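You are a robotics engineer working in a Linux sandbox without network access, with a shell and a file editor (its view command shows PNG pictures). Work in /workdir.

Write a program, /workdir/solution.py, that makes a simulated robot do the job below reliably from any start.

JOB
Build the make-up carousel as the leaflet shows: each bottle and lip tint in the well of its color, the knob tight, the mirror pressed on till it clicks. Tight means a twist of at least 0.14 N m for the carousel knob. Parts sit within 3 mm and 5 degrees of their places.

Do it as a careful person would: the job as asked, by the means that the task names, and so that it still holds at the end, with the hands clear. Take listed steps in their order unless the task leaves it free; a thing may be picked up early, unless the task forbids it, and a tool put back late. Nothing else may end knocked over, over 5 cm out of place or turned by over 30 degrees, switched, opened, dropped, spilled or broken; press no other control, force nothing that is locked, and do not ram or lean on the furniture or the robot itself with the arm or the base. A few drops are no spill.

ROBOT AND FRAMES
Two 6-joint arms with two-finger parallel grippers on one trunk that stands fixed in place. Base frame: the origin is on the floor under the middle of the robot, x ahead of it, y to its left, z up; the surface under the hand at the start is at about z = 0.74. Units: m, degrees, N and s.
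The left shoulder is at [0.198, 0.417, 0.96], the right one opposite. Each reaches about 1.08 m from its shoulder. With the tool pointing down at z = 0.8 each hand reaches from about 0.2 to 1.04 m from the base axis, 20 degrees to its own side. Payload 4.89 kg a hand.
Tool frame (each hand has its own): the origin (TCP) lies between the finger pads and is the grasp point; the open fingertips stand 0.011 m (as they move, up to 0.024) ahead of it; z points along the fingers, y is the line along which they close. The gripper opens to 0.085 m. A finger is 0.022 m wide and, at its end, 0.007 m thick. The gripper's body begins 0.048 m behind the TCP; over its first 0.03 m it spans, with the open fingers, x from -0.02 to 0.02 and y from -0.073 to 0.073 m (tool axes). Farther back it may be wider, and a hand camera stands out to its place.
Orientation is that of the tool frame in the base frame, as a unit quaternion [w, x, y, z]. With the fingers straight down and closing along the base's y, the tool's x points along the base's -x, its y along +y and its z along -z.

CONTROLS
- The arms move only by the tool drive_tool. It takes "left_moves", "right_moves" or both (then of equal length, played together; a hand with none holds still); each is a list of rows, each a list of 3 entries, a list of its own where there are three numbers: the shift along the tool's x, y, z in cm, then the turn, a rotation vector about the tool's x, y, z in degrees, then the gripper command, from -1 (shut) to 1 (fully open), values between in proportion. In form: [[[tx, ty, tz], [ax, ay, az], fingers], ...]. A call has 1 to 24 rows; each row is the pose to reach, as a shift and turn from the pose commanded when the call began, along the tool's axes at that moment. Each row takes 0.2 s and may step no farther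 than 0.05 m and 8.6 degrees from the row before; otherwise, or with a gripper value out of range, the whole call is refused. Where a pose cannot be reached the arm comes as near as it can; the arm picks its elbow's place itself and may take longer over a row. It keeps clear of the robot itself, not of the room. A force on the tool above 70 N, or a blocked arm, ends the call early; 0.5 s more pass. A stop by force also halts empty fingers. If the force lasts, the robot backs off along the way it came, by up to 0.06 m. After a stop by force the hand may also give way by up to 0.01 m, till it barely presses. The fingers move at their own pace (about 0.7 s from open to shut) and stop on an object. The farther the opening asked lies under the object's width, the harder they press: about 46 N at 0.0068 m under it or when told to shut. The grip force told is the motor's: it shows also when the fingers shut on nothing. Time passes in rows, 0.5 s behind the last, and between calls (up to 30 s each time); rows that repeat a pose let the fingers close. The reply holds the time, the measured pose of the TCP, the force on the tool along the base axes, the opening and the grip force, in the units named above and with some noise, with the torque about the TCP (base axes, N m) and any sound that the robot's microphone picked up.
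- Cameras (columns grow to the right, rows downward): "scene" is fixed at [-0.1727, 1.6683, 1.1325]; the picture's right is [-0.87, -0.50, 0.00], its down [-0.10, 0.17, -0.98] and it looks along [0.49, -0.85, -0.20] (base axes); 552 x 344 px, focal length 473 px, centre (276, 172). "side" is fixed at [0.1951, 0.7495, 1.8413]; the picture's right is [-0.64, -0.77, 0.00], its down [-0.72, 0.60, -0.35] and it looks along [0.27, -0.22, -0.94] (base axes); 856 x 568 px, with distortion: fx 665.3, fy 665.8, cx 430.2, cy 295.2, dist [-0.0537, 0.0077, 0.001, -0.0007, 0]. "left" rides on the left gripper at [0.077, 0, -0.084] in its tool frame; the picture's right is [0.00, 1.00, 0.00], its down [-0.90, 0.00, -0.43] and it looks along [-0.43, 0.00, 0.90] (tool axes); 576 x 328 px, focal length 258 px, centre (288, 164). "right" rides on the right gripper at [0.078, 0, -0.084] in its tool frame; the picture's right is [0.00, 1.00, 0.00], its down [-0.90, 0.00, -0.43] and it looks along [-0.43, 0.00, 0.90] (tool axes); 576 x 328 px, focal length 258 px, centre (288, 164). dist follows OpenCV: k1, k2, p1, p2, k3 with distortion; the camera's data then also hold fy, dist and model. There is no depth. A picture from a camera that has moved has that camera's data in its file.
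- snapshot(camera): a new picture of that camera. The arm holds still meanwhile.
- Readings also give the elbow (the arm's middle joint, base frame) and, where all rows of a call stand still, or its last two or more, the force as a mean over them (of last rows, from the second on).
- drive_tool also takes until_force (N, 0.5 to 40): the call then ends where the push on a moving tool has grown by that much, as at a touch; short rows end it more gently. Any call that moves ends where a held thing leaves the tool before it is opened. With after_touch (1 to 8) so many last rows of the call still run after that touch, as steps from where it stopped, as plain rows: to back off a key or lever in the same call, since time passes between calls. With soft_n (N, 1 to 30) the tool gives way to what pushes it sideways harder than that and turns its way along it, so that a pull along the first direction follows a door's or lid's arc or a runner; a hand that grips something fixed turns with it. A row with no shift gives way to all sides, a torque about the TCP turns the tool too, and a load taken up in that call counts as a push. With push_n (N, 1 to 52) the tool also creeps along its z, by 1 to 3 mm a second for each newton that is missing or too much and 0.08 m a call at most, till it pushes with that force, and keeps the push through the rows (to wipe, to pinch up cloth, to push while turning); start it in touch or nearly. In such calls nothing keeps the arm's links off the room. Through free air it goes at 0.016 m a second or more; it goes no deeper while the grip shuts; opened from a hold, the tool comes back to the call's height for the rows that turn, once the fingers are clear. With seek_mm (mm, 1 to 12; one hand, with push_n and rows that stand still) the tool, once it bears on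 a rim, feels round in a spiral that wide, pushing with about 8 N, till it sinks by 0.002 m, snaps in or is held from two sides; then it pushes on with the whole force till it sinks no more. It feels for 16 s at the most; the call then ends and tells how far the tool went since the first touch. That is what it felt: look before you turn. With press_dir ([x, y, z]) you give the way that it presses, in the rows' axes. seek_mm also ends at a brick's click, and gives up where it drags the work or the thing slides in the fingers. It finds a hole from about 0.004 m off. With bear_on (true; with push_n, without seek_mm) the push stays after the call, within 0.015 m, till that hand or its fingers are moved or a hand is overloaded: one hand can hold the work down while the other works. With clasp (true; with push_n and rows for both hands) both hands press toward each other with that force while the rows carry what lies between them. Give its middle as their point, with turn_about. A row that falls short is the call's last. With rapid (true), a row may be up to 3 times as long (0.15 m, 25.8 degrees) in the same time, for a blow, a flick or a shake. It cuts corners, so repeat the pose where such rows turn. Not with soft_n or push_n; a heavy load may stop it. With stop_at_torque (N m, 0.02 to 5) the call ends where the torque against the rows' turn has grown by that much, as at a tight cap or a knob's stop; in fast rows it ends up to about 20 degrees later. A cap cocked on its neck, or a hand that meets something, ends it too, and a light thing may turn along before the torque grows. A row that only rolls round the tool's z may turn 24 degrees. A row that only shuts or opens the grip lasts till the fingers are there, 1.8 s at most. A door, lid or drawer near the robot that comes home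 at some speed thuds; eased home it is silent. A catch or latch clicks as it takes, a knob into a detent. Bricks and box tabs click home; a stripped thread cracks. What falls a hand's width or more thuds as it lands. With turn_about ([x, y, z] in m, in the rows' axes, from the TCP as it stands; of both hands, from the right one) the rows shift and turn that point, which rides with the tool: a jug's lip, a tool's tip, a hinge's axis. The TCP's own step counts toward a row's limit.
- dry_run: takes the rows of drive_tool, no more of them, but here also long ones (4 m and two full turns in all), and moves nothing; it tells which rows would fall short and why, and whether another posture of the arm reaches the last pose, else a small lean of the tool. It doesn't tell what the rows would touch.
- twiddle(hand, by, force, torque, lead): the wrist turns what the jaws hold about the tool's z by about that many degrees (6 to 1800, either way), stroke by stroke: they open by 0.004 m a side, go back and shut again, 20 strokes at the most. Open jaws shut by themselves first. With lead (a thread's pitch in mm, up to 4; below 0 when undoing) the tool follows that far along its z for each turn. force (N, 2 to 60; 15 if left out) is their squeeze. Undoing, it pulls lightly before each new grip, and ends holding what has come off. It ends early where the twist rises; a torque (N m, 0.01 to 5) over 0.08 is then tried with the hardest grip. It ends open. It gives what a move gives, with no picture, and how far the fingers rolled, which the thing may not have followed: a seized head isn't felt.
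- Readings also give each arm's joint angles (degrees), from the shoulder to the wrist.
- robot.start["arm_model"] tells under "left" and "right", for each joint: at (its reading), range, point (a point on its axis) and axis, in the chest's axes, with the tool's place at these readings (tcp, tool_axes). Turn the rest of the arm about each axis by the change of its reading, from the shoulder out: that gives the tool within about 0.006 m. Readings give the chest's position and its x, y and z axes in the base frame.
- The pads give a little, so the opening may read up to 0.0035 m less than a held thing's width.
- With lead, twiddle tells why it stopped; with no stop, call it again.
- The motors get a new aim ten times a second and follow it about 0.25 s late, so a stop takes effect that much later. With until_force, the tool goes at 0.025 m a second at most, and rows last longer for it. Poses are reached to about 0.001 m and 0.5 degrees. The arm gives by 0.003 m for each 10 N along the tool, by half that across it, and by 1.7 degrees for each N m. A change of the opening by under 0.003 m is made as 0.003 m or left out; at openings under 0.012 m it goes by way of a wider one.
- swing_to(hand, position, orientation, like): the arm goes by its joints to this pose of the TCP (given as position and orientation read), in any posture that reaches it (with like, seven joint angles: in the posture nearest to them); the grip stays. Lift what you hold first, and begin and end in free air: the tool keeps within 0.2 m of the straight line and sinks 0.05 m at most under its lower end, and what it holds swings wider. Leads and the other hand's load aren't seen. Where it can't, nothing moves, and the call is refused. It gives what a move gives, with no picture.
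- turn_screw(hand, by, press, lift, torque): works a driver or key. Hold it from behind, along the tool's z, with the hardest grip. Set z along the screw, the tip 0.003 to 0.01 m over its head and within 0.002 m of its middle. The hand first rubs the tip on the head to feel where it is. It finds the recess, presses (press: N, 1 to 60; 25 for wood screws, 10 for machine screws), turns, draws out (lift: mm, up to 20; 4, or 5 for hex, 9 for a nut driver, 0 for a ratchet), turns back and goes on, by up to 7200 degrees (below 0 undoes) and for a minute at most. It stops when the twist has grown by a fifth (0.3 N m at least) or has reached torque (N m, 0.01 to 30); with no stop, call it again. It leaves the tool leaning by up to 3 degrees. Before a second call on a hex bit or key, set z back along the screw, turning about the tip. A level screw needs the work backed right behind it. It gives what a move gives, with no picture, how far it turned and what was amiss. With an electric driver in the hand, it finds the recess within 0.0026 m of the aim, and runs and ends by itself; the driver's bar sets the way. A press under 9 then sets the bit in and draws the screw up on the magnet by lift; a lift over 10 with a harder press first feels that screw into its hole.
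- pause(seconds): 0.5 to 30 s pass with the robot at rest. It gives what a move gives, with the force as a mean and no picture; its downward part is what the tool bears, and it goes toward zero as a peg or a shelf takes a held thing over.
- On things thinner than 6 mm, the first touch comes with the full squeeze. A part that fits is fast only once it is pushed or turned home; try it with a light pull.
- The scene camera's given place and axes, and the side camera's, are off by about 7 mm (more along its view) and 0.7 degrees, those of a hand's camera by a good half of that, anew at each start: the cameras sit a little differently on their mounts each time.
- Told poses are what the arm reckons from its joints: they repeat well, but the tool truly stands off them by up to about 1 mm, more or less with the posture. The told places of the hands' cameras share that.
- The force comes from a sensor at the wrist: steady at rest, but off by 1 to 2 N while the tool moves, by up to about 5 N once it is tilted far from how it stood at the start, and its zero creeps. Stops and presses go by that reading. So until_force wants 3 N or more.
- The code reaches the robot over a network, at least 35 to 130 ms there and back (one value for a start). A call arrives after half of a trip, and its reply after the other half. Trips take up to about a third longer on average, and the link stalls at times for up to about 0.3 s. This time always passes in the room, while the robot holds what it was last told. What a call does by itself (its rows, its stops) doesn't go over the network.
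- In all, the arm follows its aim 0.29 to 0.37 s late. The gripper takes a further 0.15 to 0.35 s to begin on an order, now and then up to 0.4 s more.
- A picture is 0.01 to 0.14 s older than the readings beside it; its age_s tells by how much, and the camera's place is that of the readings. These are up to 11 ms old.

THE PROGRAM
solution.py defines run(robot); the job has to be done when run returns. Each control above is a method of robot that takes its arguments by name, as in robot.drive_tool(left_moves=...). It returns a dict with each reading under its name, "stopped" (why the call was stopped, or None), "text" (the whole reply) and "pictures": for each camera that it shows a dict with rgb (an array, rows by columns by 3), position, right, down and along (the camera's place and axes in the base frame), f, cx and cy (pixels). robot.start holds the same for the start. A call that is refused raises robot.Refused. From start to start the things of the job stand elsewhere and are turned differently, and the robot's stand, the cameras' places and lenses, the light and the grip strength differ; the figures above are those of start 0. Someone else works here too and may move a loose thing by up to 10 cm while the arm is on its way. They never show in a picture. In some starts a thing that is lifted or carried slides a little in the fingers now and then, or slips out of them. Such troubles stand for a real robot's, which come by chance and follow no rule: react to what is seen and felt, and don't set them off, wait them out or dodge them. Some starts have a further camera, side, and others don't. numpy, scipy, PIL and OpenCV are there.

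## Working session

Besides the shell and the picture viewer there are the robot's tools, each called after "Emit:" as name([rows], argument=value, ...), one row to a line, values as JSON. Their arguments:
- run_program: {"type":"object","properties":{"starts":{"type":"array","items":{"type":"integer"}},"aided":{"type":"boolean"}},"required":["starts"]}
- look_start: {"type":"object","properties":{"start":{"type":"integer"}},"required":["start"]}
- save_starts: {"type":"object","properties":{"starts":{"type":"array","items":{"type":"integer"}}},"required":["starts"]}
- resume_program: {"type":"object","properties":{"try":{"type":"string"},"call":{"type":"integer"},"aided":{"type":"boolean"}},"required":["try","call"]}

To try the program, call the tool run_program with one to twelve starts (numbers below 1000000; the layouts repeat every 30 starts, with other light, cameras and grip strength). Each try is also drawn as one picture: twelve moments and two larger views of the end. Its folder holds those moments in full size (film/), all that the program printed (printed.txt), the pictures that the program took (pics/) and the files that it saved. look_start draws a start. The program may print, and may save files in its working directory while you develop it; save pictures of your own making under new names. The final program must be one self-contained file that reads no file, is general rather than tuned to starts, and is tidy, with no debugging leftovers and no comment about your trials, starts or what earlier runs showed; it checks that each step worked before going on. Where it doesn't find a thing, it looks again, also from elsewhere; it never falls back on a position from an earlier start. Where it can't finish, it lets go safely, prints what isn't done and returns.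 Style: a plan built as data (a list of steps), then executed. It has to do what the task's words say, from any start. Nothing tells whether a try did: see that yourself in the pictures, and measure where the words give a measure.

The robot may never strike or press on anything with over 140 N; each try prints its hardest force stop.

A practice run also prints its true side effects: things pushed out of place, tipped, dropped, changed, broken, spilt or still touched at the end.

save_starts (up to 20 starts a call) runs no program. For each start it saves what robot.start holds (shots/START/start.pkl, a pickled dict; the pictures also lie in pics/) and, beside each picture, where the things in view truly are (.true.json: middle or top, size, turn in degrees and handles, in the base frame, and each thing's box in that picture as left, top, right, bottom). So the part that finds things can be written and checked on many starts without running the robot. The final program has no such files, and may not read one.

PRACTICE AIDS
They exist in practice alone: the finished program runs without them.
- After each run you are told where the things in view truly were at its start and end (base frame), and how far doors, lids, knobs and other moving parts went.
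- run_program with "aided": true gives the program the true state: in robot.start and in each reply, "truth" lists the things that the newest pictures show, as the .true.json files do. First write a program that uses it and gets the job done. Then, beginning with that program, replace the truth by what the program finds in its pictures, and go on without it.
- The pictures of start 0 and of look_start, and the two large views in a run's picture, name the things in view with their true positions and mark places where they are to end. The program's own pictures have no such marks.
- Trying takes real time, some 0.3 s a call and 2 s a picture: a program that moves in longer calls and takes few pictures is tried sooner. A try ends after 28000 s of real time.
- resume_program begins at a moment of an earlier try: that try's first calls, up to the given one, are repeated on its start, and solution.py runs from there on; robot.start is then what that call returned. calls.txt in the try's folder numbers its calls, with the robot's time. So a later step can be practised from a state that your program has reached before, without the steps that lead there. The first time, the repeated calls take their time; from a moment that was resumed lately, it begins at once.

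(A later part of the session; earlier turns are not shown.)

```bash
cd /workdir && ./lg 042_start105 220 | sed -n '358,380p'; sed -n '836,850p' runs/042_start105/calls.txt | cut -c1-260; cat exp/dev.py | head -150
```

```text
#793 uf3.5 z=920.7 F=[0.1,0.5,0.2] w=24.4 | 
> washer touch 5.7
host small tier 0.81 [0.11,0.08,0.12] [0,0,0]
> seated washer 0.73 [0.9,-0.5,0.5] 5.7 True
CP 13 call 801 t=1180 cpu=169 pic=231 knob
seen knob 0.81 [0.14,0.31,0.45] [0,0,0] t0
take #816 knob right c17 lean -0 world 0/0 tip [0,0,3.0] gap 6
seen knob 0.76 [-0.15,0.72,0.17] [0,0,0] t0
#823 uf7.0 z=776.9 F=[0.2,-0.2,1.0] w=42.1 | 
seen knob 0.78 [-0.05,-0.02,0.29] [0,0,0] t0
load p239 0.74 [-0.15,-0.17,-0.37] [0,0,0] w29.7 
load p242 0.6 [-2.52,-0.05,-0.08] [0,0.3,0] w29.7 
host small tier 0.8 [0.56,0.41,-0.02] [0,0,0]
#837 uf5.0 z=939.3 F=[0.6,-0.3,0] w=29.7 | 
load p243 0.61 [0,-0.01,-0.04] [0,0,0] w29.7 
host small tier 0.8 [-0.04,-0.05,0.14] [0,0,0]
#840 uf3.5 z=932.1 F=[0.3,0,0] w=29.7 | 
> dip 0.1
#841 uf3.0 z=931.8 F=[0.5,0.2,1.1] w=29.7 | r 4 (right hand): TOUCH
> stroke 6.2 163.9 -0.04
#842 {'push_n': 3,'stop_at_torque': 0.08 z=931.7 F=[-0.4,0.8,3.0] w=29.7 | 
> missed 0
host small tier 0.76 [0.9,-0.03,-0.11] [0,0,0.3]
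836 1228.6 s snapshot
837 1231.8 s drive_tool
838 1231.9 s snapshot
839 1234.3 s drive_tool
840 1236.5 s drive_tool
841 1237.9 s drive_tool
842 1240.4 s drive_tool
843 1241.8 s drive_tool
844 1245.6 s drive_tool
845 1246.8 s drive_tool
846 1248.6 s drive_tool
847 1250.4 s drive_tool
848 1251.6 s drive_tool
849 1251.7 s snapshot
850 1252.9 s drive_tool


# ======================= dev harness (not part of the solution) =======================
import pickle, json, os, time, traceback, glob, sys
DEV = json.load(open('/workdir/dev.json'))
WALL = {}; LOGF = None; T0 = time.time()
def say(*a):
    builtins.print(*a, file=LOGF, flush=True)
import builtins
print = lambda *a: say('  >', *a)
def mm(v, n=1): return np.round(np.asarray(v, float) * 1000, n).tolist()
class Spy:
    def __init__(s, robot, n=0):
        s.r, s.n, s.start, s.Refused, s.truth, s.t = robot, n, robot.start, robot.Refused, None, 0
    def __getattr__(s, name):
        f = getattr(s.r, name)
        def g(**k):
            s.n += 1
            t0 = time.time(); rep = f(**k); WALL[name] = WALL.get(name, 0) + time.time() - t0
            s.t = rep.get('time_s', s.t)
            if rep.get('truth'): s.truth = rep['truth']
            opts = {a: b for a, b in k.items() if 'moves' not in a and a != 'press_dir'}
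            side = 'right' if 'right_moves' in k or k.get('hand') == 'right' else 'left'
            if name == 'dry_run' and 'fall short' in rep['text']: say('    #%d dry' % s.n, rep['text'][:130])
            if name not in ('snapshot', 'dry_run') and (opts or rep.get('stopped') or abs(rep[side + '_contact_force'][2]) > 9 or 'sound' in rep['text']):
                txt = [l for l in rep['text'].split('\n') if not l.startswith(('left_', 'right_', 'chest', 'time_s', 'truth')) and 'joints allow' not in l]
                say('    #%d %s %s z=%.1f F=%s w=%.1f | %s' % (s.n, name[:5], opts, rep[side + '_position'][2] * 1e3, rep[side + '_contact_force'], rep[side + '_width'] * 1e3, ' '.join(txt).replace('the force on the tool changed by as much as was asked; the commanded pose now lies on the row\'s line, as far along as the tool got', 'TOUCH').replace(' (left hand)', '')[:DEV.get('text', 160)]))
            return rep
        return g
def plain(P): return None if P is None else (P.p, P.R)
def state_of(b):
    T = b.scene.things; ix = lambda t: T.index(t) if t in T else None
    return dict(things=[(t.kind, plain(t.pose), t.score, ix(t.host)) for t in T], tray=(plain(b.scene.tray), b.scene.tray_half), leaflet=b.scene.leaflet.data,
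                hands=[((plain(h.camera.given), plain(h.camera.error)), h.camera.tray_colour, h.camera.calibrated, h.asked, ix(h.load), plain(h.grip), plain(h.pose), h.opening) for h in b.hands], seen=b.lookout.last_seen)
def restore(b, S):
    sc = b.scene; sc.things = [Thing(k, Pose(*p), s) for k, p, s, h in S['things']]
    for t, (k, p, s, h) in zip(sc.things, S['things']): t.host = None if h is None else sc.things[h]
    sc.set_tray(Pose(*S['tray'][0]), S['tray'][1]); sc.leaflet = KDTree(S['leaflet']); b.lookout.last_seen = S['seen']
    for h, (m, c, cal, asked, load, grip, pose, w) in zip(b.hands, S['hands']):
        h.camera.given, h.camera.error, h.camera.tray_colour, h.camera.calibrated, h.asked = Pose(*m[0]), Pose(*m[1]), c, cal, asked
        h.load, h.grip = None if load is None else sc.things[load], grip and Pose(*grip)
def traced(cls, name, after):
    f = getattr(cls, name)
    def g(self, *a, **k):
        fin = after(self, *a, **k)
        try: r = f(self, *a, **k)
        except Setback as e: say('  !', name, e); raise
        fin(r); return r
    setattr(cls, name, g)
def delta(frame, a, b): return '%s %s' % (mm(frame.R.T @ (b.p - a.p), 2), np.round(frame.R.T @ turn_of(b.R @ a.R.T), 1).tolist())
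def t_accept(self, thing, seen):
    say('  seen', thing.kind, '%.2f' % seen.score, delta(B.cur.pose, thing.pose, seen.pose), 't%.0f' % seen.pose.tilt); return lambda r: 0
def t_host(self, host, views, *a, **k):
    p = host.pose; return lambda r: say('  host', host.kind, np.round(r, 2), delta(B.cur.pose, p, host.pose))
def t_load(self, hand, *a, **k):
    g = hand.grip; return lambda r: say('  load p%d' % B.shots, np.round(r, 2), delta(Pose(), g, hand.grip), 'w%.1f' % (hand.opening * 1e3), true_error(hand.load))
NAMES = {'carousel foot': 'foot', 'turntable bearing': 'bearing', 'large carousel tier': 'large tier', 'carousel divider': 'divider', 'carousel spacer': 'spacer', 'small carousel tier': 'small tier'}
def kind_of(n): return NAMES.get(n) or n.split()[0] + (' bottle' if 'lacquer' in n else ' tint' if 'tint' in n else '')
def true_error(thing):
    T = B.robot.truth; T = T['things'] if isinstance(T, dict) else T or []
    T = [t for t in T if kind_of(t['name']) == thing.kind]
    if not T: return ''
    t = min(T, key=lambda t: np.linalg.norm(t['centre'] - thing.middle))
    return 'TRUE %s t%.0f/%.0f' % (mm(t['centre'] - thing.middle, 0), t['tilt'], thing.pose.tilt)
def t_take(self, thing, tr):
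    g = tr.grasp; B.cur = tr.hand
    say('  take #%d' % B.robot.n, thing.kind, tr.hand.side, 'c%.0f lean %.0f world %.0f/%.0f tip %s gap %.0f' % (tr.cost, -np.degrees(np.arctan2(g.tool.R[2, 0], -g.tool.R[2, 2])), 180 - (tr.source @ g.tool).tilt, 180 - (tr.goal @ g.tool).tilt, mm(g.tool @ (UP * tip_reach(g.width)), 0), (tr.opening - g.width) * 500)); return lambda r: 0
def t_look(self):
    def fin(v):
        B.cur = self; B.shots += 1
        pickle.dump(dict(state_of(B), side=self.side, call=B.robot.n, truth=B.robot.truth), open('st/%03d.pkl' % B.shots, 'wb')); say('  pic', B.shots) if DEV.get('pics') else 0
    return fin
def checkpoint(b, i):
    b.hands[0].read(b.robot.pause(seconds=0.5))
    pickle.dump(dict(state_of(b), call=b.robot.n), open('cp%02d.pkl' % i, 'wb'))
    say('CP %d call %d t=%.0f cpu=%.0f pic=%d' % (i, b.robot.n, b.robot.t, time.process_time(), b.shots), PLAN[i].kind if i < len(PLAN) else '')
def t_perform(self, step):
    i = [k for k, s in enumerate(PLAN) if s is step][0]
    if i > DEV.get('until', 99): raise KeyboardInterrupt
    if i != DEV.get('step'): checkpoint(self, i)
    return lambda r: 0
_run, _init = run, Builder.__init__
def b_init(self, robot):
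    global B
    if DEV.get('resume'): robot.start = dict(robot.start, pictures=pickle.load(open('/workdir/runs/%s/start.pkl' % DEV['resume'], 'rb')))
    pickle.dump(robot.start['pictures'], open('start.pkl', 'wb'))
    _init(self, robot); B = self; self.cur, self.shots = self.hands[0], 0
    if DEV.get('resume'):
        S = pickle.load(open('/workdir/runs/%s/cp%02d.pkl' % (DEV['resume'], DEV['step']), 'rb')); restore(self, S); robot.n = S['call']
        self.lookout.survey = lambda: None
    perform, done = self.perform, PLAN[:DEV.get('step', 0)] + [PLAN[i] for i in DEV.get('skip', [])]
    self.perform = lambda step: None if any(step is s for s in done) else perform(step)
Builder.__init__ = b_init
for c, n, f in ((Lookout, 'accept', t_accept), (Lookout, 'follow_host', t_host), (Lookout, 'follow_load', t_load), (Builder, 'take', t_take), (Hand, 'look', t_look), (Builder, 'perform', t_perform)):
    traced(c, n, f)
_arrive, _seat = Fitting.arrive, Step.seat
DROPS = {}
def d_arrive(self):
    i = [k for k, s in enumerate(PLAN) if s is self.step][0]; hand = self.hand
    if i in DROPS and hand.load:
        share = DROPS.pop(i); hand.partner.park(); path = hand.route(self.hover)
        if path:
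            k = min(len(path) - 1, int(share * len(path))); hand.drive(path[:k - 3]) if k > 3 else 0
            rows = path[max(0, k - 3):k + 4]; rows += rows[-1:] * 2
            kw = hand.rows(rows); j = min(k, 3)
            for r in list(kw.values())[0][j:]: r[2] = float(min(1, 2 * (hand.opening + 0.012) / FULL_OPENING - 1))
            hand.read(hand.robot.drive_tool(**kw)); say('  DROP', hand.load.kind, '%d/%d' % (k, len(path)), mm(hand.load.middle, 0))
            load, hand.load = hand.load, None; hand.jaws(0.0); hand.load, hand.has_lost_hold = load, True
            raise Setback('forced drop of ' + load.kind)
    _arrive(self)
Fitting.arrive = d_arrive
def d_seat(self, scene):
    P = _seat(self, scene)
    return P @ Pose(R=turn(z=DEV.get('twist', 0))) if self.kind == 'small tier' else P
Step.seat = d_seat
def run(robot):
    rng = np.random.default_rng(int(abs(sum(robot.start['right_position']) * 1e4)) + int(np.sum(robot.start['pictures']['left']['rgb'][::50, ::50])))
    for group in DEV.get('drops', []): DROPS[int(rng.choice(group))] = rng.uniform(0.1, 0.9)
    global LOGF
    LOGF = open('log.txt', 'w'); os.makedirs('st', exist_ok=True)
    try: _run(Spy(robot))
    except KeyboardInterrupt: pass
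    except Exception: say(traceback.format_exc()[-400:] if not isinstance(sys.exception(), Setback) else ''); builtins.print('EXC', traceback.format_exc()[-60:])
    builtins.print(open('log.txt').read().count('CP '), 'CPs', [l.strip()[2:] for l in open('log.txt') if 'Trying' in l or 'Stopping' in l][-4:])
    import resource; say('MB', resource.getrusage(0).ru_maxrss >> 10)
    say('END t=%.0f cpu=%.0f wall=%.0f' % (B.robot.t, time.process_time(), time.time() - T0), {k: round(v) for k, v in WALL.items()})
```

```bash
cd /workdir && for r in 82 89 60 102 66; do echo "== $r"; ./lg 042_start$r 170 | grep -B7 -A3 'Trying again' | grep -v '^CP' ; done
```

```text
== 82
take #415 spacer left c6 lean 22 world 23/22 tip [0,0,17.0] gap 6
seen spacer 0.88 [0.07,-0.02,0.44] [0,0,0] t0
#422 uf7.0 z=788.4 F=[-0.4,-1.4,0.6] w=37.1 | 
seen spacer 0.64 [0.01,0,0] [0,0,0] t0
> missed 0
! take the fingers have missed the spacer
> Trying again: the fingers have missed the spacer.
take #438 spacer left c7 lean 22 world 23/22 tip [0,0,17.0] gap 6
seen spacer 0.88 [-0.03,0.05,-0.96] [0,0,0] t0
#445 uf7.0 z=789.3 F=[-0.1,-1.5,0.1] w=38.2 | 
== 89
seen knob 0.80 [0.08,0.08,-0.24] [0,0,0] t0
take #532 knob left c11 lean -0 world 0/0 tip [0,0,3.0] gap 6
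seen knob 0.78 [-0.1,-0.06,0.5] [0,0,0] t0
#539 uf7.0 z=776.4 F=[0.3,0.3,0.5] w=41.6 | 
seen knob 0.58 [-0.01,0,0.03] [0,0,0] t0
> missed 0
! take the fingers have missed the knob
> Trying again: the fingers have missed the knob.
seen knob 0.80 [-0.14,-0.04,-0.23] [0,0,0] t0
take #564 knob left c12 lean 0 world 0/0 tip [0,0,3.0] gap 6
seen knob 0.78 [0.11,-0.17,-0.18] [0,0,0] t0
== 60
seen bearing 0.85 [-0.04,-0.1,-0.88] [0,0,0] t0
take #65 bearing left c16 lean -0 world 0/0 tip [0,0,3.0] gap 6
seen bearing 0.85 [-0.45,-0.19,0.99] [0,0,0] t0
#72 uf7.0 z=774.3 F=[-0.8,0,0.7] w=59.2 | 
seen bearing 0.55 [-0.06,-0.03,0.08] [0,0,0] t0
> missed 0
! take the fingers have missed the bearing
> Trying again: the fingers have missed the bearing.
seen bearing 0.81 [0.14,-0.01,0.14] [0,0,0] t0
take #97 bearing left c17 lean 0 world 0/0 tip [0,0,3.0] gap 6
seen bearing 0.84 [0.21,-0.16,-0.22] [0,0,0] t0
--
> seated brown tint 0.69 [-1.0,0,-0.4] 0 True
seen mirror 0.70 [-1.23,0.41,-0.54] [0.2,1.0,1.1] t97
take #872 mirror right c20 lean 68 world 29/67 tip [0,-2.0,32.0] gap 6
seen mirror 0.75 [-0.68,-1.01,-1.15] [0.8,-0.5,0.8] t96
#879 uf7.0 z=780.0 F=[-0.7,1.7,4.4] w=64.3 | r 12 (right hand): TOUCH
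! take something is in the way of the mirror
> Trying again: something is in the way of the mirror.
seen mirror 0.71 [-0.06,0.19,-0.37] [-0.2,-0.6,0.1] t97
take #907 mirror right c34 lean -68 world 29/67 tip [0,-2.0,32.0] gap 6
seen mirror 0.80 [-0.58,0.54,-1.47] [-0.4,0,0] t97
#915 uf7.0 z=779.7 F=[-0.8,1.6,4.1] w=64.3 | r 12 (right hand): TOUCH
! take something is in the way of the mirror
> Trying again: something is in the way of the mirror.
seen mirror 0.72 [-0.45,-0.2,-0.7] [0.9,-0.6,0.4] t97
take #943 mirror right c49 lean 75 world 22/76 tip [2.0,0,37.0] gap 6
seen mirror 0.71 [-1.25,-1.1,-0.45] [0.3,-1.1,0.3] t96
== 102
host foot 0.84 [0.05,0.03,-0.14] [0,0,0]
> seated bearing 0.52 [-0.2,0.5,0.3] 0.4 True
take #127 large tier left c14 lean 37 world 38/38 tip [-3.0,3.0,17.0] gap 6
seen large tier 0.82 [0.04,-0.07,0.18] [0.1,0,0] t0
#134 uf7.0 z=789.0 F=[-4.2,-0.4,3.7] w=37.2 | 
! take something is in the way of the large tier
> Trying again: something is in the way of the large tier.
take #147 large tier left c14 lean 38 world 38/38 tip [-3.0,3.0,17.0] gap 6
seen large tier 0.68 [1.49,-0.1,-1.11] [2.3,0,3.1] t0
#154 uf7.0 z=785.8 F=[-3.4,-0.7,-1.0] w=36.7 | 
--
take #719 orange tint left c2 lean 7 world 8/7 tip [0,0,30.0] gap 6
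seen orange tint 0.87 [-0.1,0.53,0.19] [0,0,0] t0
#726 uf7.0 z=803.6 F=[0.6,0,0.9] w=29.9 | 
seen orange tint 0.85 [0.01,0.04,-0.17] [0,0,0] t0
load p209 0.78 [-0.04,-0.24,-0.05] [0,0,0] w17.7 TRUE [0,0,0] t0/0
#733 { z=934.9 F=[0.4,-0.6,0.3] w=0 | heard: thud r 16: the held thing left the tool; the commanded pose is now the measured one
> Trying again: the orange tint has slipped out of the fingers.
take #752 orange tint left c2 lean 7 world 7/7 tip [0,0,30.0] gap 6
seen orange tint 0.87 [-0.35,1.73,0.14] [0,0,0] t0
#759 uf7.0 z=804.0 F=[0.6,0.4,1.2] w=29.9 | 
== 66
load p74 0.62 [0.01,0.46,0.03] [0,0,-0.2] w4.0 TRUE [-1.0,-1.0,0] t0/0
host large tier 0.77 [0.02,0.03,0.08] [0,0,0]
#255 uf3.5 z=826.4 F=[-0.6,-0.6,1.3] w=4.0 | r 18: TOUCH
> dip -0.1
host large tier 0.78 [-0.14,0.05,0.04] [-0.1,0,-0.4]
> seated divider 0.64 [-0.2,0.1,-0.3] 0 True
> Trying again: the small tier is no longer where it was.
take #319 divider right c3 lean 7 world 8/7 tip [0,0,23.0] gap 6
seen divider 0.82 [0.78,0.19,-0.52] [0,0,0.3] t0
#326 uf7.0 z=797.7 F=[-0.9,0.1,0.1] w=16.0 | 
```

```bash
cd /workdir && cat src/j_look.py src/f_scene.py
```

```text
# ---------------------------------------------------------------------------
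# Looking over the table
# ---------------------------------------------------------------------------

FIXTURES = ["cup"] * 4 + ["peg"]
GONE, SEEN, DOUBTFUL, CLEAR_GAIN = 0.2, 0.4, 0.58, 0.04
NEAR_SPINS, ALL_SPINS = range(-12, 13, 2), range(0, 360, 3)

# A load's freedom in a fit: in mm along and in degrees about the pads' level axis, their line of closing, and up.
CENTRED, SWUNG, SLID = ((0.1, 1, 0.2), (0.1, 0.1, 2)), ((1, 1, 0.2), (1, 5, 2)), ((1, 1, 1), (0.1, 1, 2))

# Places ahead of the robot at which to look for the tray.
TABLE_LOOKS = [(0.55, 0.45), (0.55, 0.0), (0.5, 0.8), (0.55, -0.3), (0.85, 0.3)]
# Looks at the tray: where, in shares of its half sizes, from how far, and the tool's lean.
TRAY_LOOKS = ([(x, -0.12, 0.35, -20) for x in (0.82, 0.27, -0.27, -0.82)]
              + [(x, -0.38, 0.33, 0) for x in (-0.55, 0.0, 0.55, 1.0)])
BORDER_LOOKS = ([(x, 0.8, 0.3, -20) for x in (1.1, 0.55, 0.0, -0.55, -1.1)]
                + [(x, -1.0, 0.3, -25) for x in (-1.1, -0.55, 0.0, 0.55, 1.1)])
# Looks at one place: the change of heading, the tool's lean and the distance.
CALIBRATION_LOOKS = [(0, -20, 0.32), (0, 25, 0.19), (70, 15, 0.2), (0, -20, 0.19), (-70, 15, 0.2), (-100, -10, 0.24)]
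CLOSE_LOOKS = [(65, 10, 0.19), (0, -20, 0.19), (-65, 10, 0.19)]
AREA_LOOKS = [(70, -5, 0.3), (0, -20, 0.3), (-70, -5, 0.3)]


class Lookout:
    """Keeps the scene true to what the hands' cameras show."""

    def __init__(self, scene, hands):
        self.scene, self.hands = scene, hands
        self.last_seen = {}
        self.doubts = collections.Counter()
        self.carousel_in_doubt = False

    def looks_at(self, hand, target, looks):
        outward = bearing_of(target - hand.arm.base)
        views = [hand.view(target, distance, outward + side, lean) for side, lean, distance in looks]
        return [view for view in views if view]

    def looks_over_tray(self, hand, looks):
        tray, half = self.scene.tray, self.scene.tray_half
        views = [hand.view(tray @ np.array([x * half[0], y * half[1], 0.0]), distance, bearing_of(tray.R[:, 1]), lean)
                 for x, y, distance, lean in looks]
        return [view for view in views if view]

    def lay_out(self, views):
        """Puts the tray and the leaflet into the scene and tells whether the whole tray was seen."""
        found = find_tray(views, self.scene.level)
        if found:
            self.scene.set_tray(*found[:2])
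            self.scene.set_leaflet(*find_leaflet(self.scene, views))
        return bool(found) and found[2]

    def survey(self):
        """Finds the tray and all on it, and calibrates the first hand's camera on the way."""
        scene, hand, wide = self.scene, self.hands[0], []
        scene.things, hand.camera.error, self.last_seen, self.carousel_in_doubt = [], Pose(), {}, False
        for x, y in TABLE_LOOKS:
            wide += filter(None, [hand.view(np.array([x, y, scene.level]), 0.56, 0, -20)])
            if len(wide) > 1 and self.lay_out(wide):
                break
            if len(wide) == 2 and scene.tray_half.any():
                wide += self.looks_over_tray(hand, [(0.5, 0, 0.56, -20), (-0.5, 0, 0.56, -20)])
                if self.lay_out(wide):
                    break
        if not scene.tray_half.any():
            raise Setback("the tray is nowhere to be seen")
        views = self.looks_over_tray(hand, TRAY_LOOKS)
        scene.things = search(scene, views, LARGE_PARTS, [], least=0.2)
        if not scene.things:
            raise Setback("neither the foot nor a tier is on the tray")
        self.fit_mount(scene.things, views, search=8)
        views += self.calibration_views(hand)
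        self.find_mount(views)
        self.lay_out(wide + views)
        for kinds in (["divider"] * 4, None, FIXTURES):
            scene.things += search(scene, views, kinds or scene.missing(), scene.things)
        self.fit_mount(self.landmarks(), views)
        hand.camera.calibrated = True
        if scene.missing():
            self.sweep(hand, BORDER_LOOKS, views)

    def calibration_views(self, hand):
        target = min(self.scene.large_parts(), key=lambda thing: abs(flat_distance(thing.pose.p, hand.arm.base) - 0.6))
        return self.looks_at(hand, target.pose.p + UP * 0.012, CALIBRATION_LOOKS)

    def fit_mount(self, things, views, search=0):
        """Fits the things and the way the camera sits on the hand together."""
        ties = [Tie(thing.pose, (8, 8, 1), (0.1, 0.1, 8)) for thing in things]
        fit(things, ties, views, self.scene.besides(*things), search, mount_tie=Tie(Pose(), [4] * 3, [0.5] * 3))

    def landmarks(self):
        return [thing for thing in self.scene.things if thing.kind in KIT and not thing.shape.shiny]

    def find_mount(self, views):
        """Fits the way a camera sits on its hand from several depths and keeps the best, unless a large part has moved."""
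        camera, things, trials = views[0].device, self.scene.things, []
        large, start, poses = self.scene.large_parts(), camera.error, self.scene.poses()
        for depth in np.arange(-15, 16, 5) * MM:
            camera.error = Pose([*start.p[:2], depth], start.R)
            self.fit_mount(large, views, search=14)
            merit = sum(agreement(thing, views, things)[0] for thing in self.landmarks())
            trials.append((merit, camera.error, self.scene.poses()))
            self.scene.restore(poses)
        _, camera.error, best = max(trials, key=lambda trial: trial[0])
        self.scene.restore(best)
        moved = [thing for thing in large if self.doubts[thing.kind] < 2
                 and any(agreement(thing, [view], things)[0] < GONE for view in self.showing(views, thing, 0.6))]
        if moved:
            camera.error = start
            self.scene.restore(poses)
            for thing in moved:
                self.doubt(thing)
            raise Setback(f"the {moved[0].kind} is no longer where it was")

    def calibrate(self, hand):
        if not hand.camera.calibrated:
            views, poses = self.calibration_views(hand), self.scene.poses()
            self.find_mount(views)
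            self.fit_mount(self.landmarks(), views)
            self.scene.restore(poses)
            hand.camera.calibrated = True

    def sweep(self, hand, looks, earlier=()):
        self.take_stock([*earlier, *self.looks_over_tray(hand, looks)])

    def take_stock(self, views, region=None):
        """Strikes off what is gone, and looks for what is missing: on the table, then on the large parts."""
        scene = self.scene
        self.audit(views)
        for deck in [None, *scene.large_parts()]:
            if scene.missing() and views and (deck is None or len(self.showing(views, deck, 0.2)) > 1):
                scene.things += search(scene, views, scene.missing(), scene.things, region, FOUND, deck)

    def nearest_hand(self, point):
        """The hand that sees best there; one with a calibrated camera if it is near enough."""
        return min(self.hands, key=lambda hand: max(flat_distance(point, hand.arm.base), 0.6)
                   + 0.45 * (not hand.camera.calibrated))

    def lose(self, thing, place=None):
        self.scene.things.remove(thing)
        self.last_seen[thing.kind] = thing.middle if place is None else place

    def doubt(self, thing):
        """Has a thing looked for before the next attempt."""
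        self.doubts[thing.kind] += 1
        if thing.host or thing.kind == "foot":
            self.carousel_in_doubt = True
        else:
            self.lose(thing)

    def showing(self, views, thing, share):
        """The views in which more than that share of the thing's edges should be seen."""
        return [view for view in views if outline(
            view, thing, [other.placed for other in self.scene.besides(thing, view.load)], 6.0).share > share]

    def audit(self, views, spared=None):
        """Strikes off the loose parts that the views show to be gone, and tells which."""
        gone = []
        for thing in self.scene.loose():
            if thing is not spared and thing.kind != "foot" and self.doubts[thing.kind] < 2:
                showing, others = self.showing(views, thing, 0.6), self.scene.besides(thing)
                if showing and shifted(thing, showing, others, shift_grid(3, 1.5, [0])).score < GONE:
                    self.doubt(thing)
                    gone.append(thing)
        return gone

    def look_around(self, place):
        """Brings all that lies round a place up to date."""
        place = np.append(place[:2], self.scene.level)
        hand = self.nearest_hand(place)
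        self.calibrate(hand)
        self.take_stock(self.looks_at(hand, place, AREA_LOOKS), (place, (0.2, 0.2)))

    def find(self, kind):
        """Looks for lost parts where they were last seen, and for this kind also over the tray and all round it."""
        scene = self.scene
        if self.carousel_in_doubt:
            self.find_carousel()
        while self.last_seen:
            lost, place = self.last_seen.popitem()
            if lost in scene.missing():
                self.look_around(place)
        for looks in (TRAY_LOOKS, BORDER_LOOKS):
            if not scene.loose(kind):
                self.sweep(self.hands[0], looks)
        if not scene.loose(kind):
            raise Setback(f"the {kind} is nowhere to be seen")

    def inspect(self, thing):
        """Finds out from close by just how a thing lies."""
        hand = self.nearest_hand(thing.middle)
        self.calibrate(hand)
        views = self.looks_at(hand, thing.middle, CLOSE_LOOKS)
        others = self.scene.besides(thing)
        best = best_of(thing.kind, [thing.pose], views, others)
        if views and best.score < SURE:
            rivals = search(self.scene, views, [thing.kind], others, (thing.middle, (0.03, 0.03)), SEEN)
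            best = max([best, *rivals[:1]], key=by_score)
        if views:
            self.accept(thing, best)

    def confirm(self, thing, views):
        """Corrects a resting thing's place by fresh views."""
        self.accept(thing, best_of(thing.kind, [thing.pose], views, self.scene.besides(thing)))

    def accept(self, thing, seen):
        if seen.score < SEEN:
            self.lose(thing)
            raise Setback(f"the {thing.kind} is no longer where it was")
        thing.pose, thing.score = seen.pose, seen.score

    def find_on_seat(self, hand, thing, drop):
        """A part that was let go that high over its seat, as pictures show it: from here, and in doubt from close by."""
        seen = self.find_below(thing, drop, [hand.look(), *hand.look_from_both_sides(thing)])
        if seen.score < FOUND or thing.pose.raised(-drop).gap(seen.pose)[0] > SEATED:
            seen = self.find_below(thing, drop, self.looks_at(hand, thing.middle - UP * drop / 2, CLOSE_LOOKS)) or seen
        return seen

    def find_below(self, thing, drop, views):
        if not views:
            return None
        others, deck = self.scene.besides(thing), self.scene.top_deck()
        if deck is not thing:
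            self.follow_host(deck, views)
        poses = [thing.pose.raised(height - drop) for height in np.arange(0, drop + 0.012, 0.016)]
        poses.append(best_spin(Thing(thing.kind, poses[0]), views[-1:], others, ALL_SPINS).pose)
        return best_of(thing.kind, poses, views, others)

    def find_off_seat(self, thing, seen, was_felt_home):
        """Looks for a part that does not show on its seat; one that was felt there and is nowhere else counts as seated."""
        if seen.score > SEEN:
            thing.host, thing.pose = None, seen.pose
        else:
            self.lose(thing)
            self.look_around(self.last_seen.pop(thing.kind))
            if was_felt_home and thing.kind in self.scene.missing():
                self.scene.things.append(thing)
                return
        raise Setback(f"the {thing.kind} is not on its seat")

    def doubt_carousel(self):
        """Has the carousel looked for before the next attempt, unless it has twice turned out to be in its place."""
        self.carousel_in_doubt = self.doubts["foot"] < 2
        return self.carousel_in_doubt

    def find_carousel(self):
        scene, deck = self.scene, self.scene.top_deck()
        hand = self.nearest_hand(deck.pose.p)
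        views, others = self.looks_at(hand, deck.pose.p, AREA_LOOKS), scene.besides(*scene.carousel())
        turned = [Thing(deck.kind, deck.pose @ Pose(R=turn(z=spin))) for spin in range(0, int(deck.shape.symmetry) or 1, 10)]
        seen = max((shifted(each, views, others, shift_grid(120, 4, [0])) for each in turned), key=by_score)
        seen = best_of(deck.kind, [seen.pose], views, others)
        self.doubts["foot"] += deck.pose.gap(seen.pose)[0] < 0.01
        if seen.score < SEEN:
            raise Setback("the carousel is nowhere to be seen")
        scene.relocate(deck, seen.pose)
        self.carousel_in_doubt = False

    def follow_host(self, host, views, load=None):
        """Corrects the place of a part of the carousel, and with it that of the others."""
        others = self.scene.besides(host, load)
        seen = fitted_upright(host, views, others)
        for spins, enough in ((NEAR_SPINS, 1.0), (ALL_SPINS, SURE)):
            if seen.score < enough and host.shape.symmetry:
                turned = fitted_upright(best_spin(seen, views[-2:], others, spins), views, others)
                if turned.score > max(seen.score + CLEAR_GAIN, FOUND):
                    seen = turned
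        if seen.score > SEEN:
            self.scene.relocate(host, seen.pose)
        return seen.score

    def follow_load(self, hand, view, trust=1.3):
        """Corrects the load's place in the fingers: as they have centred it, which is trusted more, or as it has
        swung or slid."""
        load, others, level = hand.load, self.scene.besides(hand.load), turn(z=heading_of(hand.pose.R))
        if not self.showing([view], load, SHOWN):
            return 0.0
        pads = Pose(hand.pose.p, turn_onto(level[:, 1], hand.pose.R[:, 1]) @ level)
        held = best_spin(load, [view], others, NEAR_SPINS).pose
        guesses, trials = [(held, CENTRED, 3, trust), (held, SWUNG, 10, 1.0)], []
        if hand.slides():
            guesses.append((likeliest(load.kind, map(held.moved, hand.slides()), [view], others).pose, SLID, 3, 0.95))
        for pose, freedom, reach, weight in guesses:
            seen = Thing(load.kind, pose)
            fit([seen], [Tie(pose, *freedom, pads)], [view], others, search=reach)
            seen.score = agreement(seen, [view], others)[0]
            trials.append((seen.score * weight * (freedom is CENTRED or seen.score > FOUND), seen))
        seen = max(trials, key=lambda trial: trial[0])[1]
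        hand.grip, load.pose, hand.last_down = hand.pose.inverse @ seen.pose, seen.pose, -hand.pose.R[2]
        return seen.score


# ---------------------------------------------------------------------------
# What the program knows of the table
# ---------------------------------------------------------------------------

LEAFLET_LENGTH, LEAFLET_LEAN = 0.32, 24.0


class Scene:
    def __init__(self):
        self.level = TABLE_LEVEL + TRAY_THICKNESS
        self.tray, self.tray_half = Pose(), np.zeros(2)
        self.tray_rim = np.zeros((0, 3))
        self.leaflet = KDTree(np.zeros((0, 3)))
        self.things = []

    def set_tray(self, pose, half):
        self.tray, self.tray_half = pose, half
        corners = BOX_CORNERS[[0, 2, 6, 4, 0]] * [*half, 0]
        self.tray_rim = pose @ np.vstack([np.linspace(a, b, 160) for a, b in itertools.pairwise(corners)])

    def set_leaflet(self, left, right):
        """Covers the leaflet with points, given the ends of its lower edge."""
        back = np.cross(UP, unit(right - left))
        slope = np.cos(np.radians(LEAFLET_LEAN)) * UP + np.sin(np.radians(LEAFLET_LEAN)) * back
        edge = np.linspace(left, right, 45) - 0.006 * back
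        self.leaflet = KDTree(np.vstack([edge + slope * rise for rise in np.arange(0, LEAFLET_LENGTH, 0.01)]))

    def past_tray_edge(self, points):
        """How far outside the tray's outline the points lie; below zero on the tray."""
        return (np.abs((self.tray.inverse @ points)[..., :2]) - self.tray_half).max(-1)

    def ground(self, points):
        return self.level - TRAY_THICKNESS * (self.past_tray_edge(points) > 0)

    def height_over_ground(self, points):
        return float((points[:, 2] - self.ground(points)).min())

    def on_ground(self, shape, pose):
        return pose.raised(-self.height_over_ground(pose @ shape.cloud))

    def at_rest(self, pose):
        """How a part that is let go in this pose comes to stand: one that is tipped a little rights itself."""
        if 2 < pose.tilt < 45:
            return Pose([*pose.p[:2], self.level], turn_onto(pose.axis, UP) @ pose.R)
        return pose

    def is_above_ground(self, solids, pose):
        corners = pose @ solids.corners
        return (self.height_over_ground(corners) > 0.4 * MM
                and (corners[:, 2].min() > self.level or clearance(solids, pose, self.tray_rim, MM) > 0.4 * MM))

    def besides(self, *things):
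        return [thing for thing in self.things if thing not in things]

    def loose(self, kind=None):
        return [thing for thing in self.things
                if thing.host is None and thing.kind in KIT and kind in (None, thing.kind)]

    def one(self, kind):
        return next(thing for thing in self.things if thing.kind == kind)

    def large_parts(self):
        return [thing for thing in self.things if thing.kind in LARGE_PARTS]

    def poses(self):
        return {thing: thing.pose for thing in self.things}

    def restore(self, poses):
        for thing in self.things:
            thing.pose = poses[thing]

    def missing(self):
        kinds = list(KIT)
        for thing in self.things:
            if thing.kind in kinds:
                kinds.remove(thing.kind)
        return kinds

    def riders(self, host):
        """All that has been put on the host, and on that in turn."""
        return [rider for thing in self.things if thing.host is host for rider in [thing, *self.riders(thing)]]

    def carousel(self):
        return [self.one("foot"), *self.riders(self.one("foot"))]

    def top_deck(self):
        """The highest large part of the carousel as far as it is built."""
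        return max((part for part in self.carousel() if part.kind in LARGE_PARTS), key=lambda part: part.pose.p[2])

    def relocate(self, thing, pose):
        """Moves a part of the carousel with its riders; the rest of the carousel stays in line with it."""
        shift = (pose.p - thing.pose.p) * [1, 1, 0]
        for each in self.carousel():
            each.pose = each.pose.moved(shift)
        change, thing.pose = pose @ thing.pose.inverse, pose
        for each in self.riders(thing):
            each.pose = change @ each.pose

    def obstacles(self, without=(), near=None):
        points = np.vstack([self.leaflet.data] + [thing.pose @ thing.shape.cloud for thing in self.besides(*without)])
        return points if near is None else points[np.linalg.norm(points - near, axis=1) < 0.36]

    def free_spots(self, thing, centre, count):
        """Places on the tray with the most room for the thing, at an easy reach from an arm's base."""
        spots = level_grid(self.tray, self.tray_half - thing.shape.radius - 0.015, 0.01).reshape(-1, 3)
        room = KDTree(self.obstacles([thing])[:, :2]).query(spots[:, :2])[0]
        room = np.minimum(room, np.linalg.norm(spots - self.one("foot").pose.p, axis=1) - SHAPES["large tier"].radius)
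        merit = np.minimum(room, 0.13) - 0.2 * np.abs(np.linalg.norm((spots - centre)[:, :2], axis=1) - 0.58)
        merit[room < thing.shape.extent + 0.005] = -np.inf
        merit -= 0.05 * (np.linalg.norm((spots - thing.middle)[:, :2], axis=1) < 0.05)
        for _ in range(count):
            if merit.max() > -np.inf:
                spot = spots[merit.argmax()]
                merit[np.linalg.norm(spots - spot, axis=1) < 0.06] = -np.inf
                yield spot


def level_grid(frame, half, pitch):
    xs, ys = (np.arange(-h, h + pitch / 2, pitch) for h in half)
    return frame @ np.stack(np.meshgrid(xs, ys, 0.0), -1)[:, :, 0]


def clearance(solids, frame, obstacles, within=0.02):
    """The least distance from solids, given in a frame, to obstacle points."""
    local = frame.inverse @ obstacles
    extent = (np.abs(solids.R) @ solids.half[..., None])[..., 0] + within
    low, high = solids.p - extent, solids.p + extent
    local = local[((local > low.min(0)) & (local < high.max(0))).all(1)]
    near = ((local > low[:, None]) & (local < high[:, None])).all(2).any(0)
    return float(solids.distance(local[near]).min(initial=within))
```

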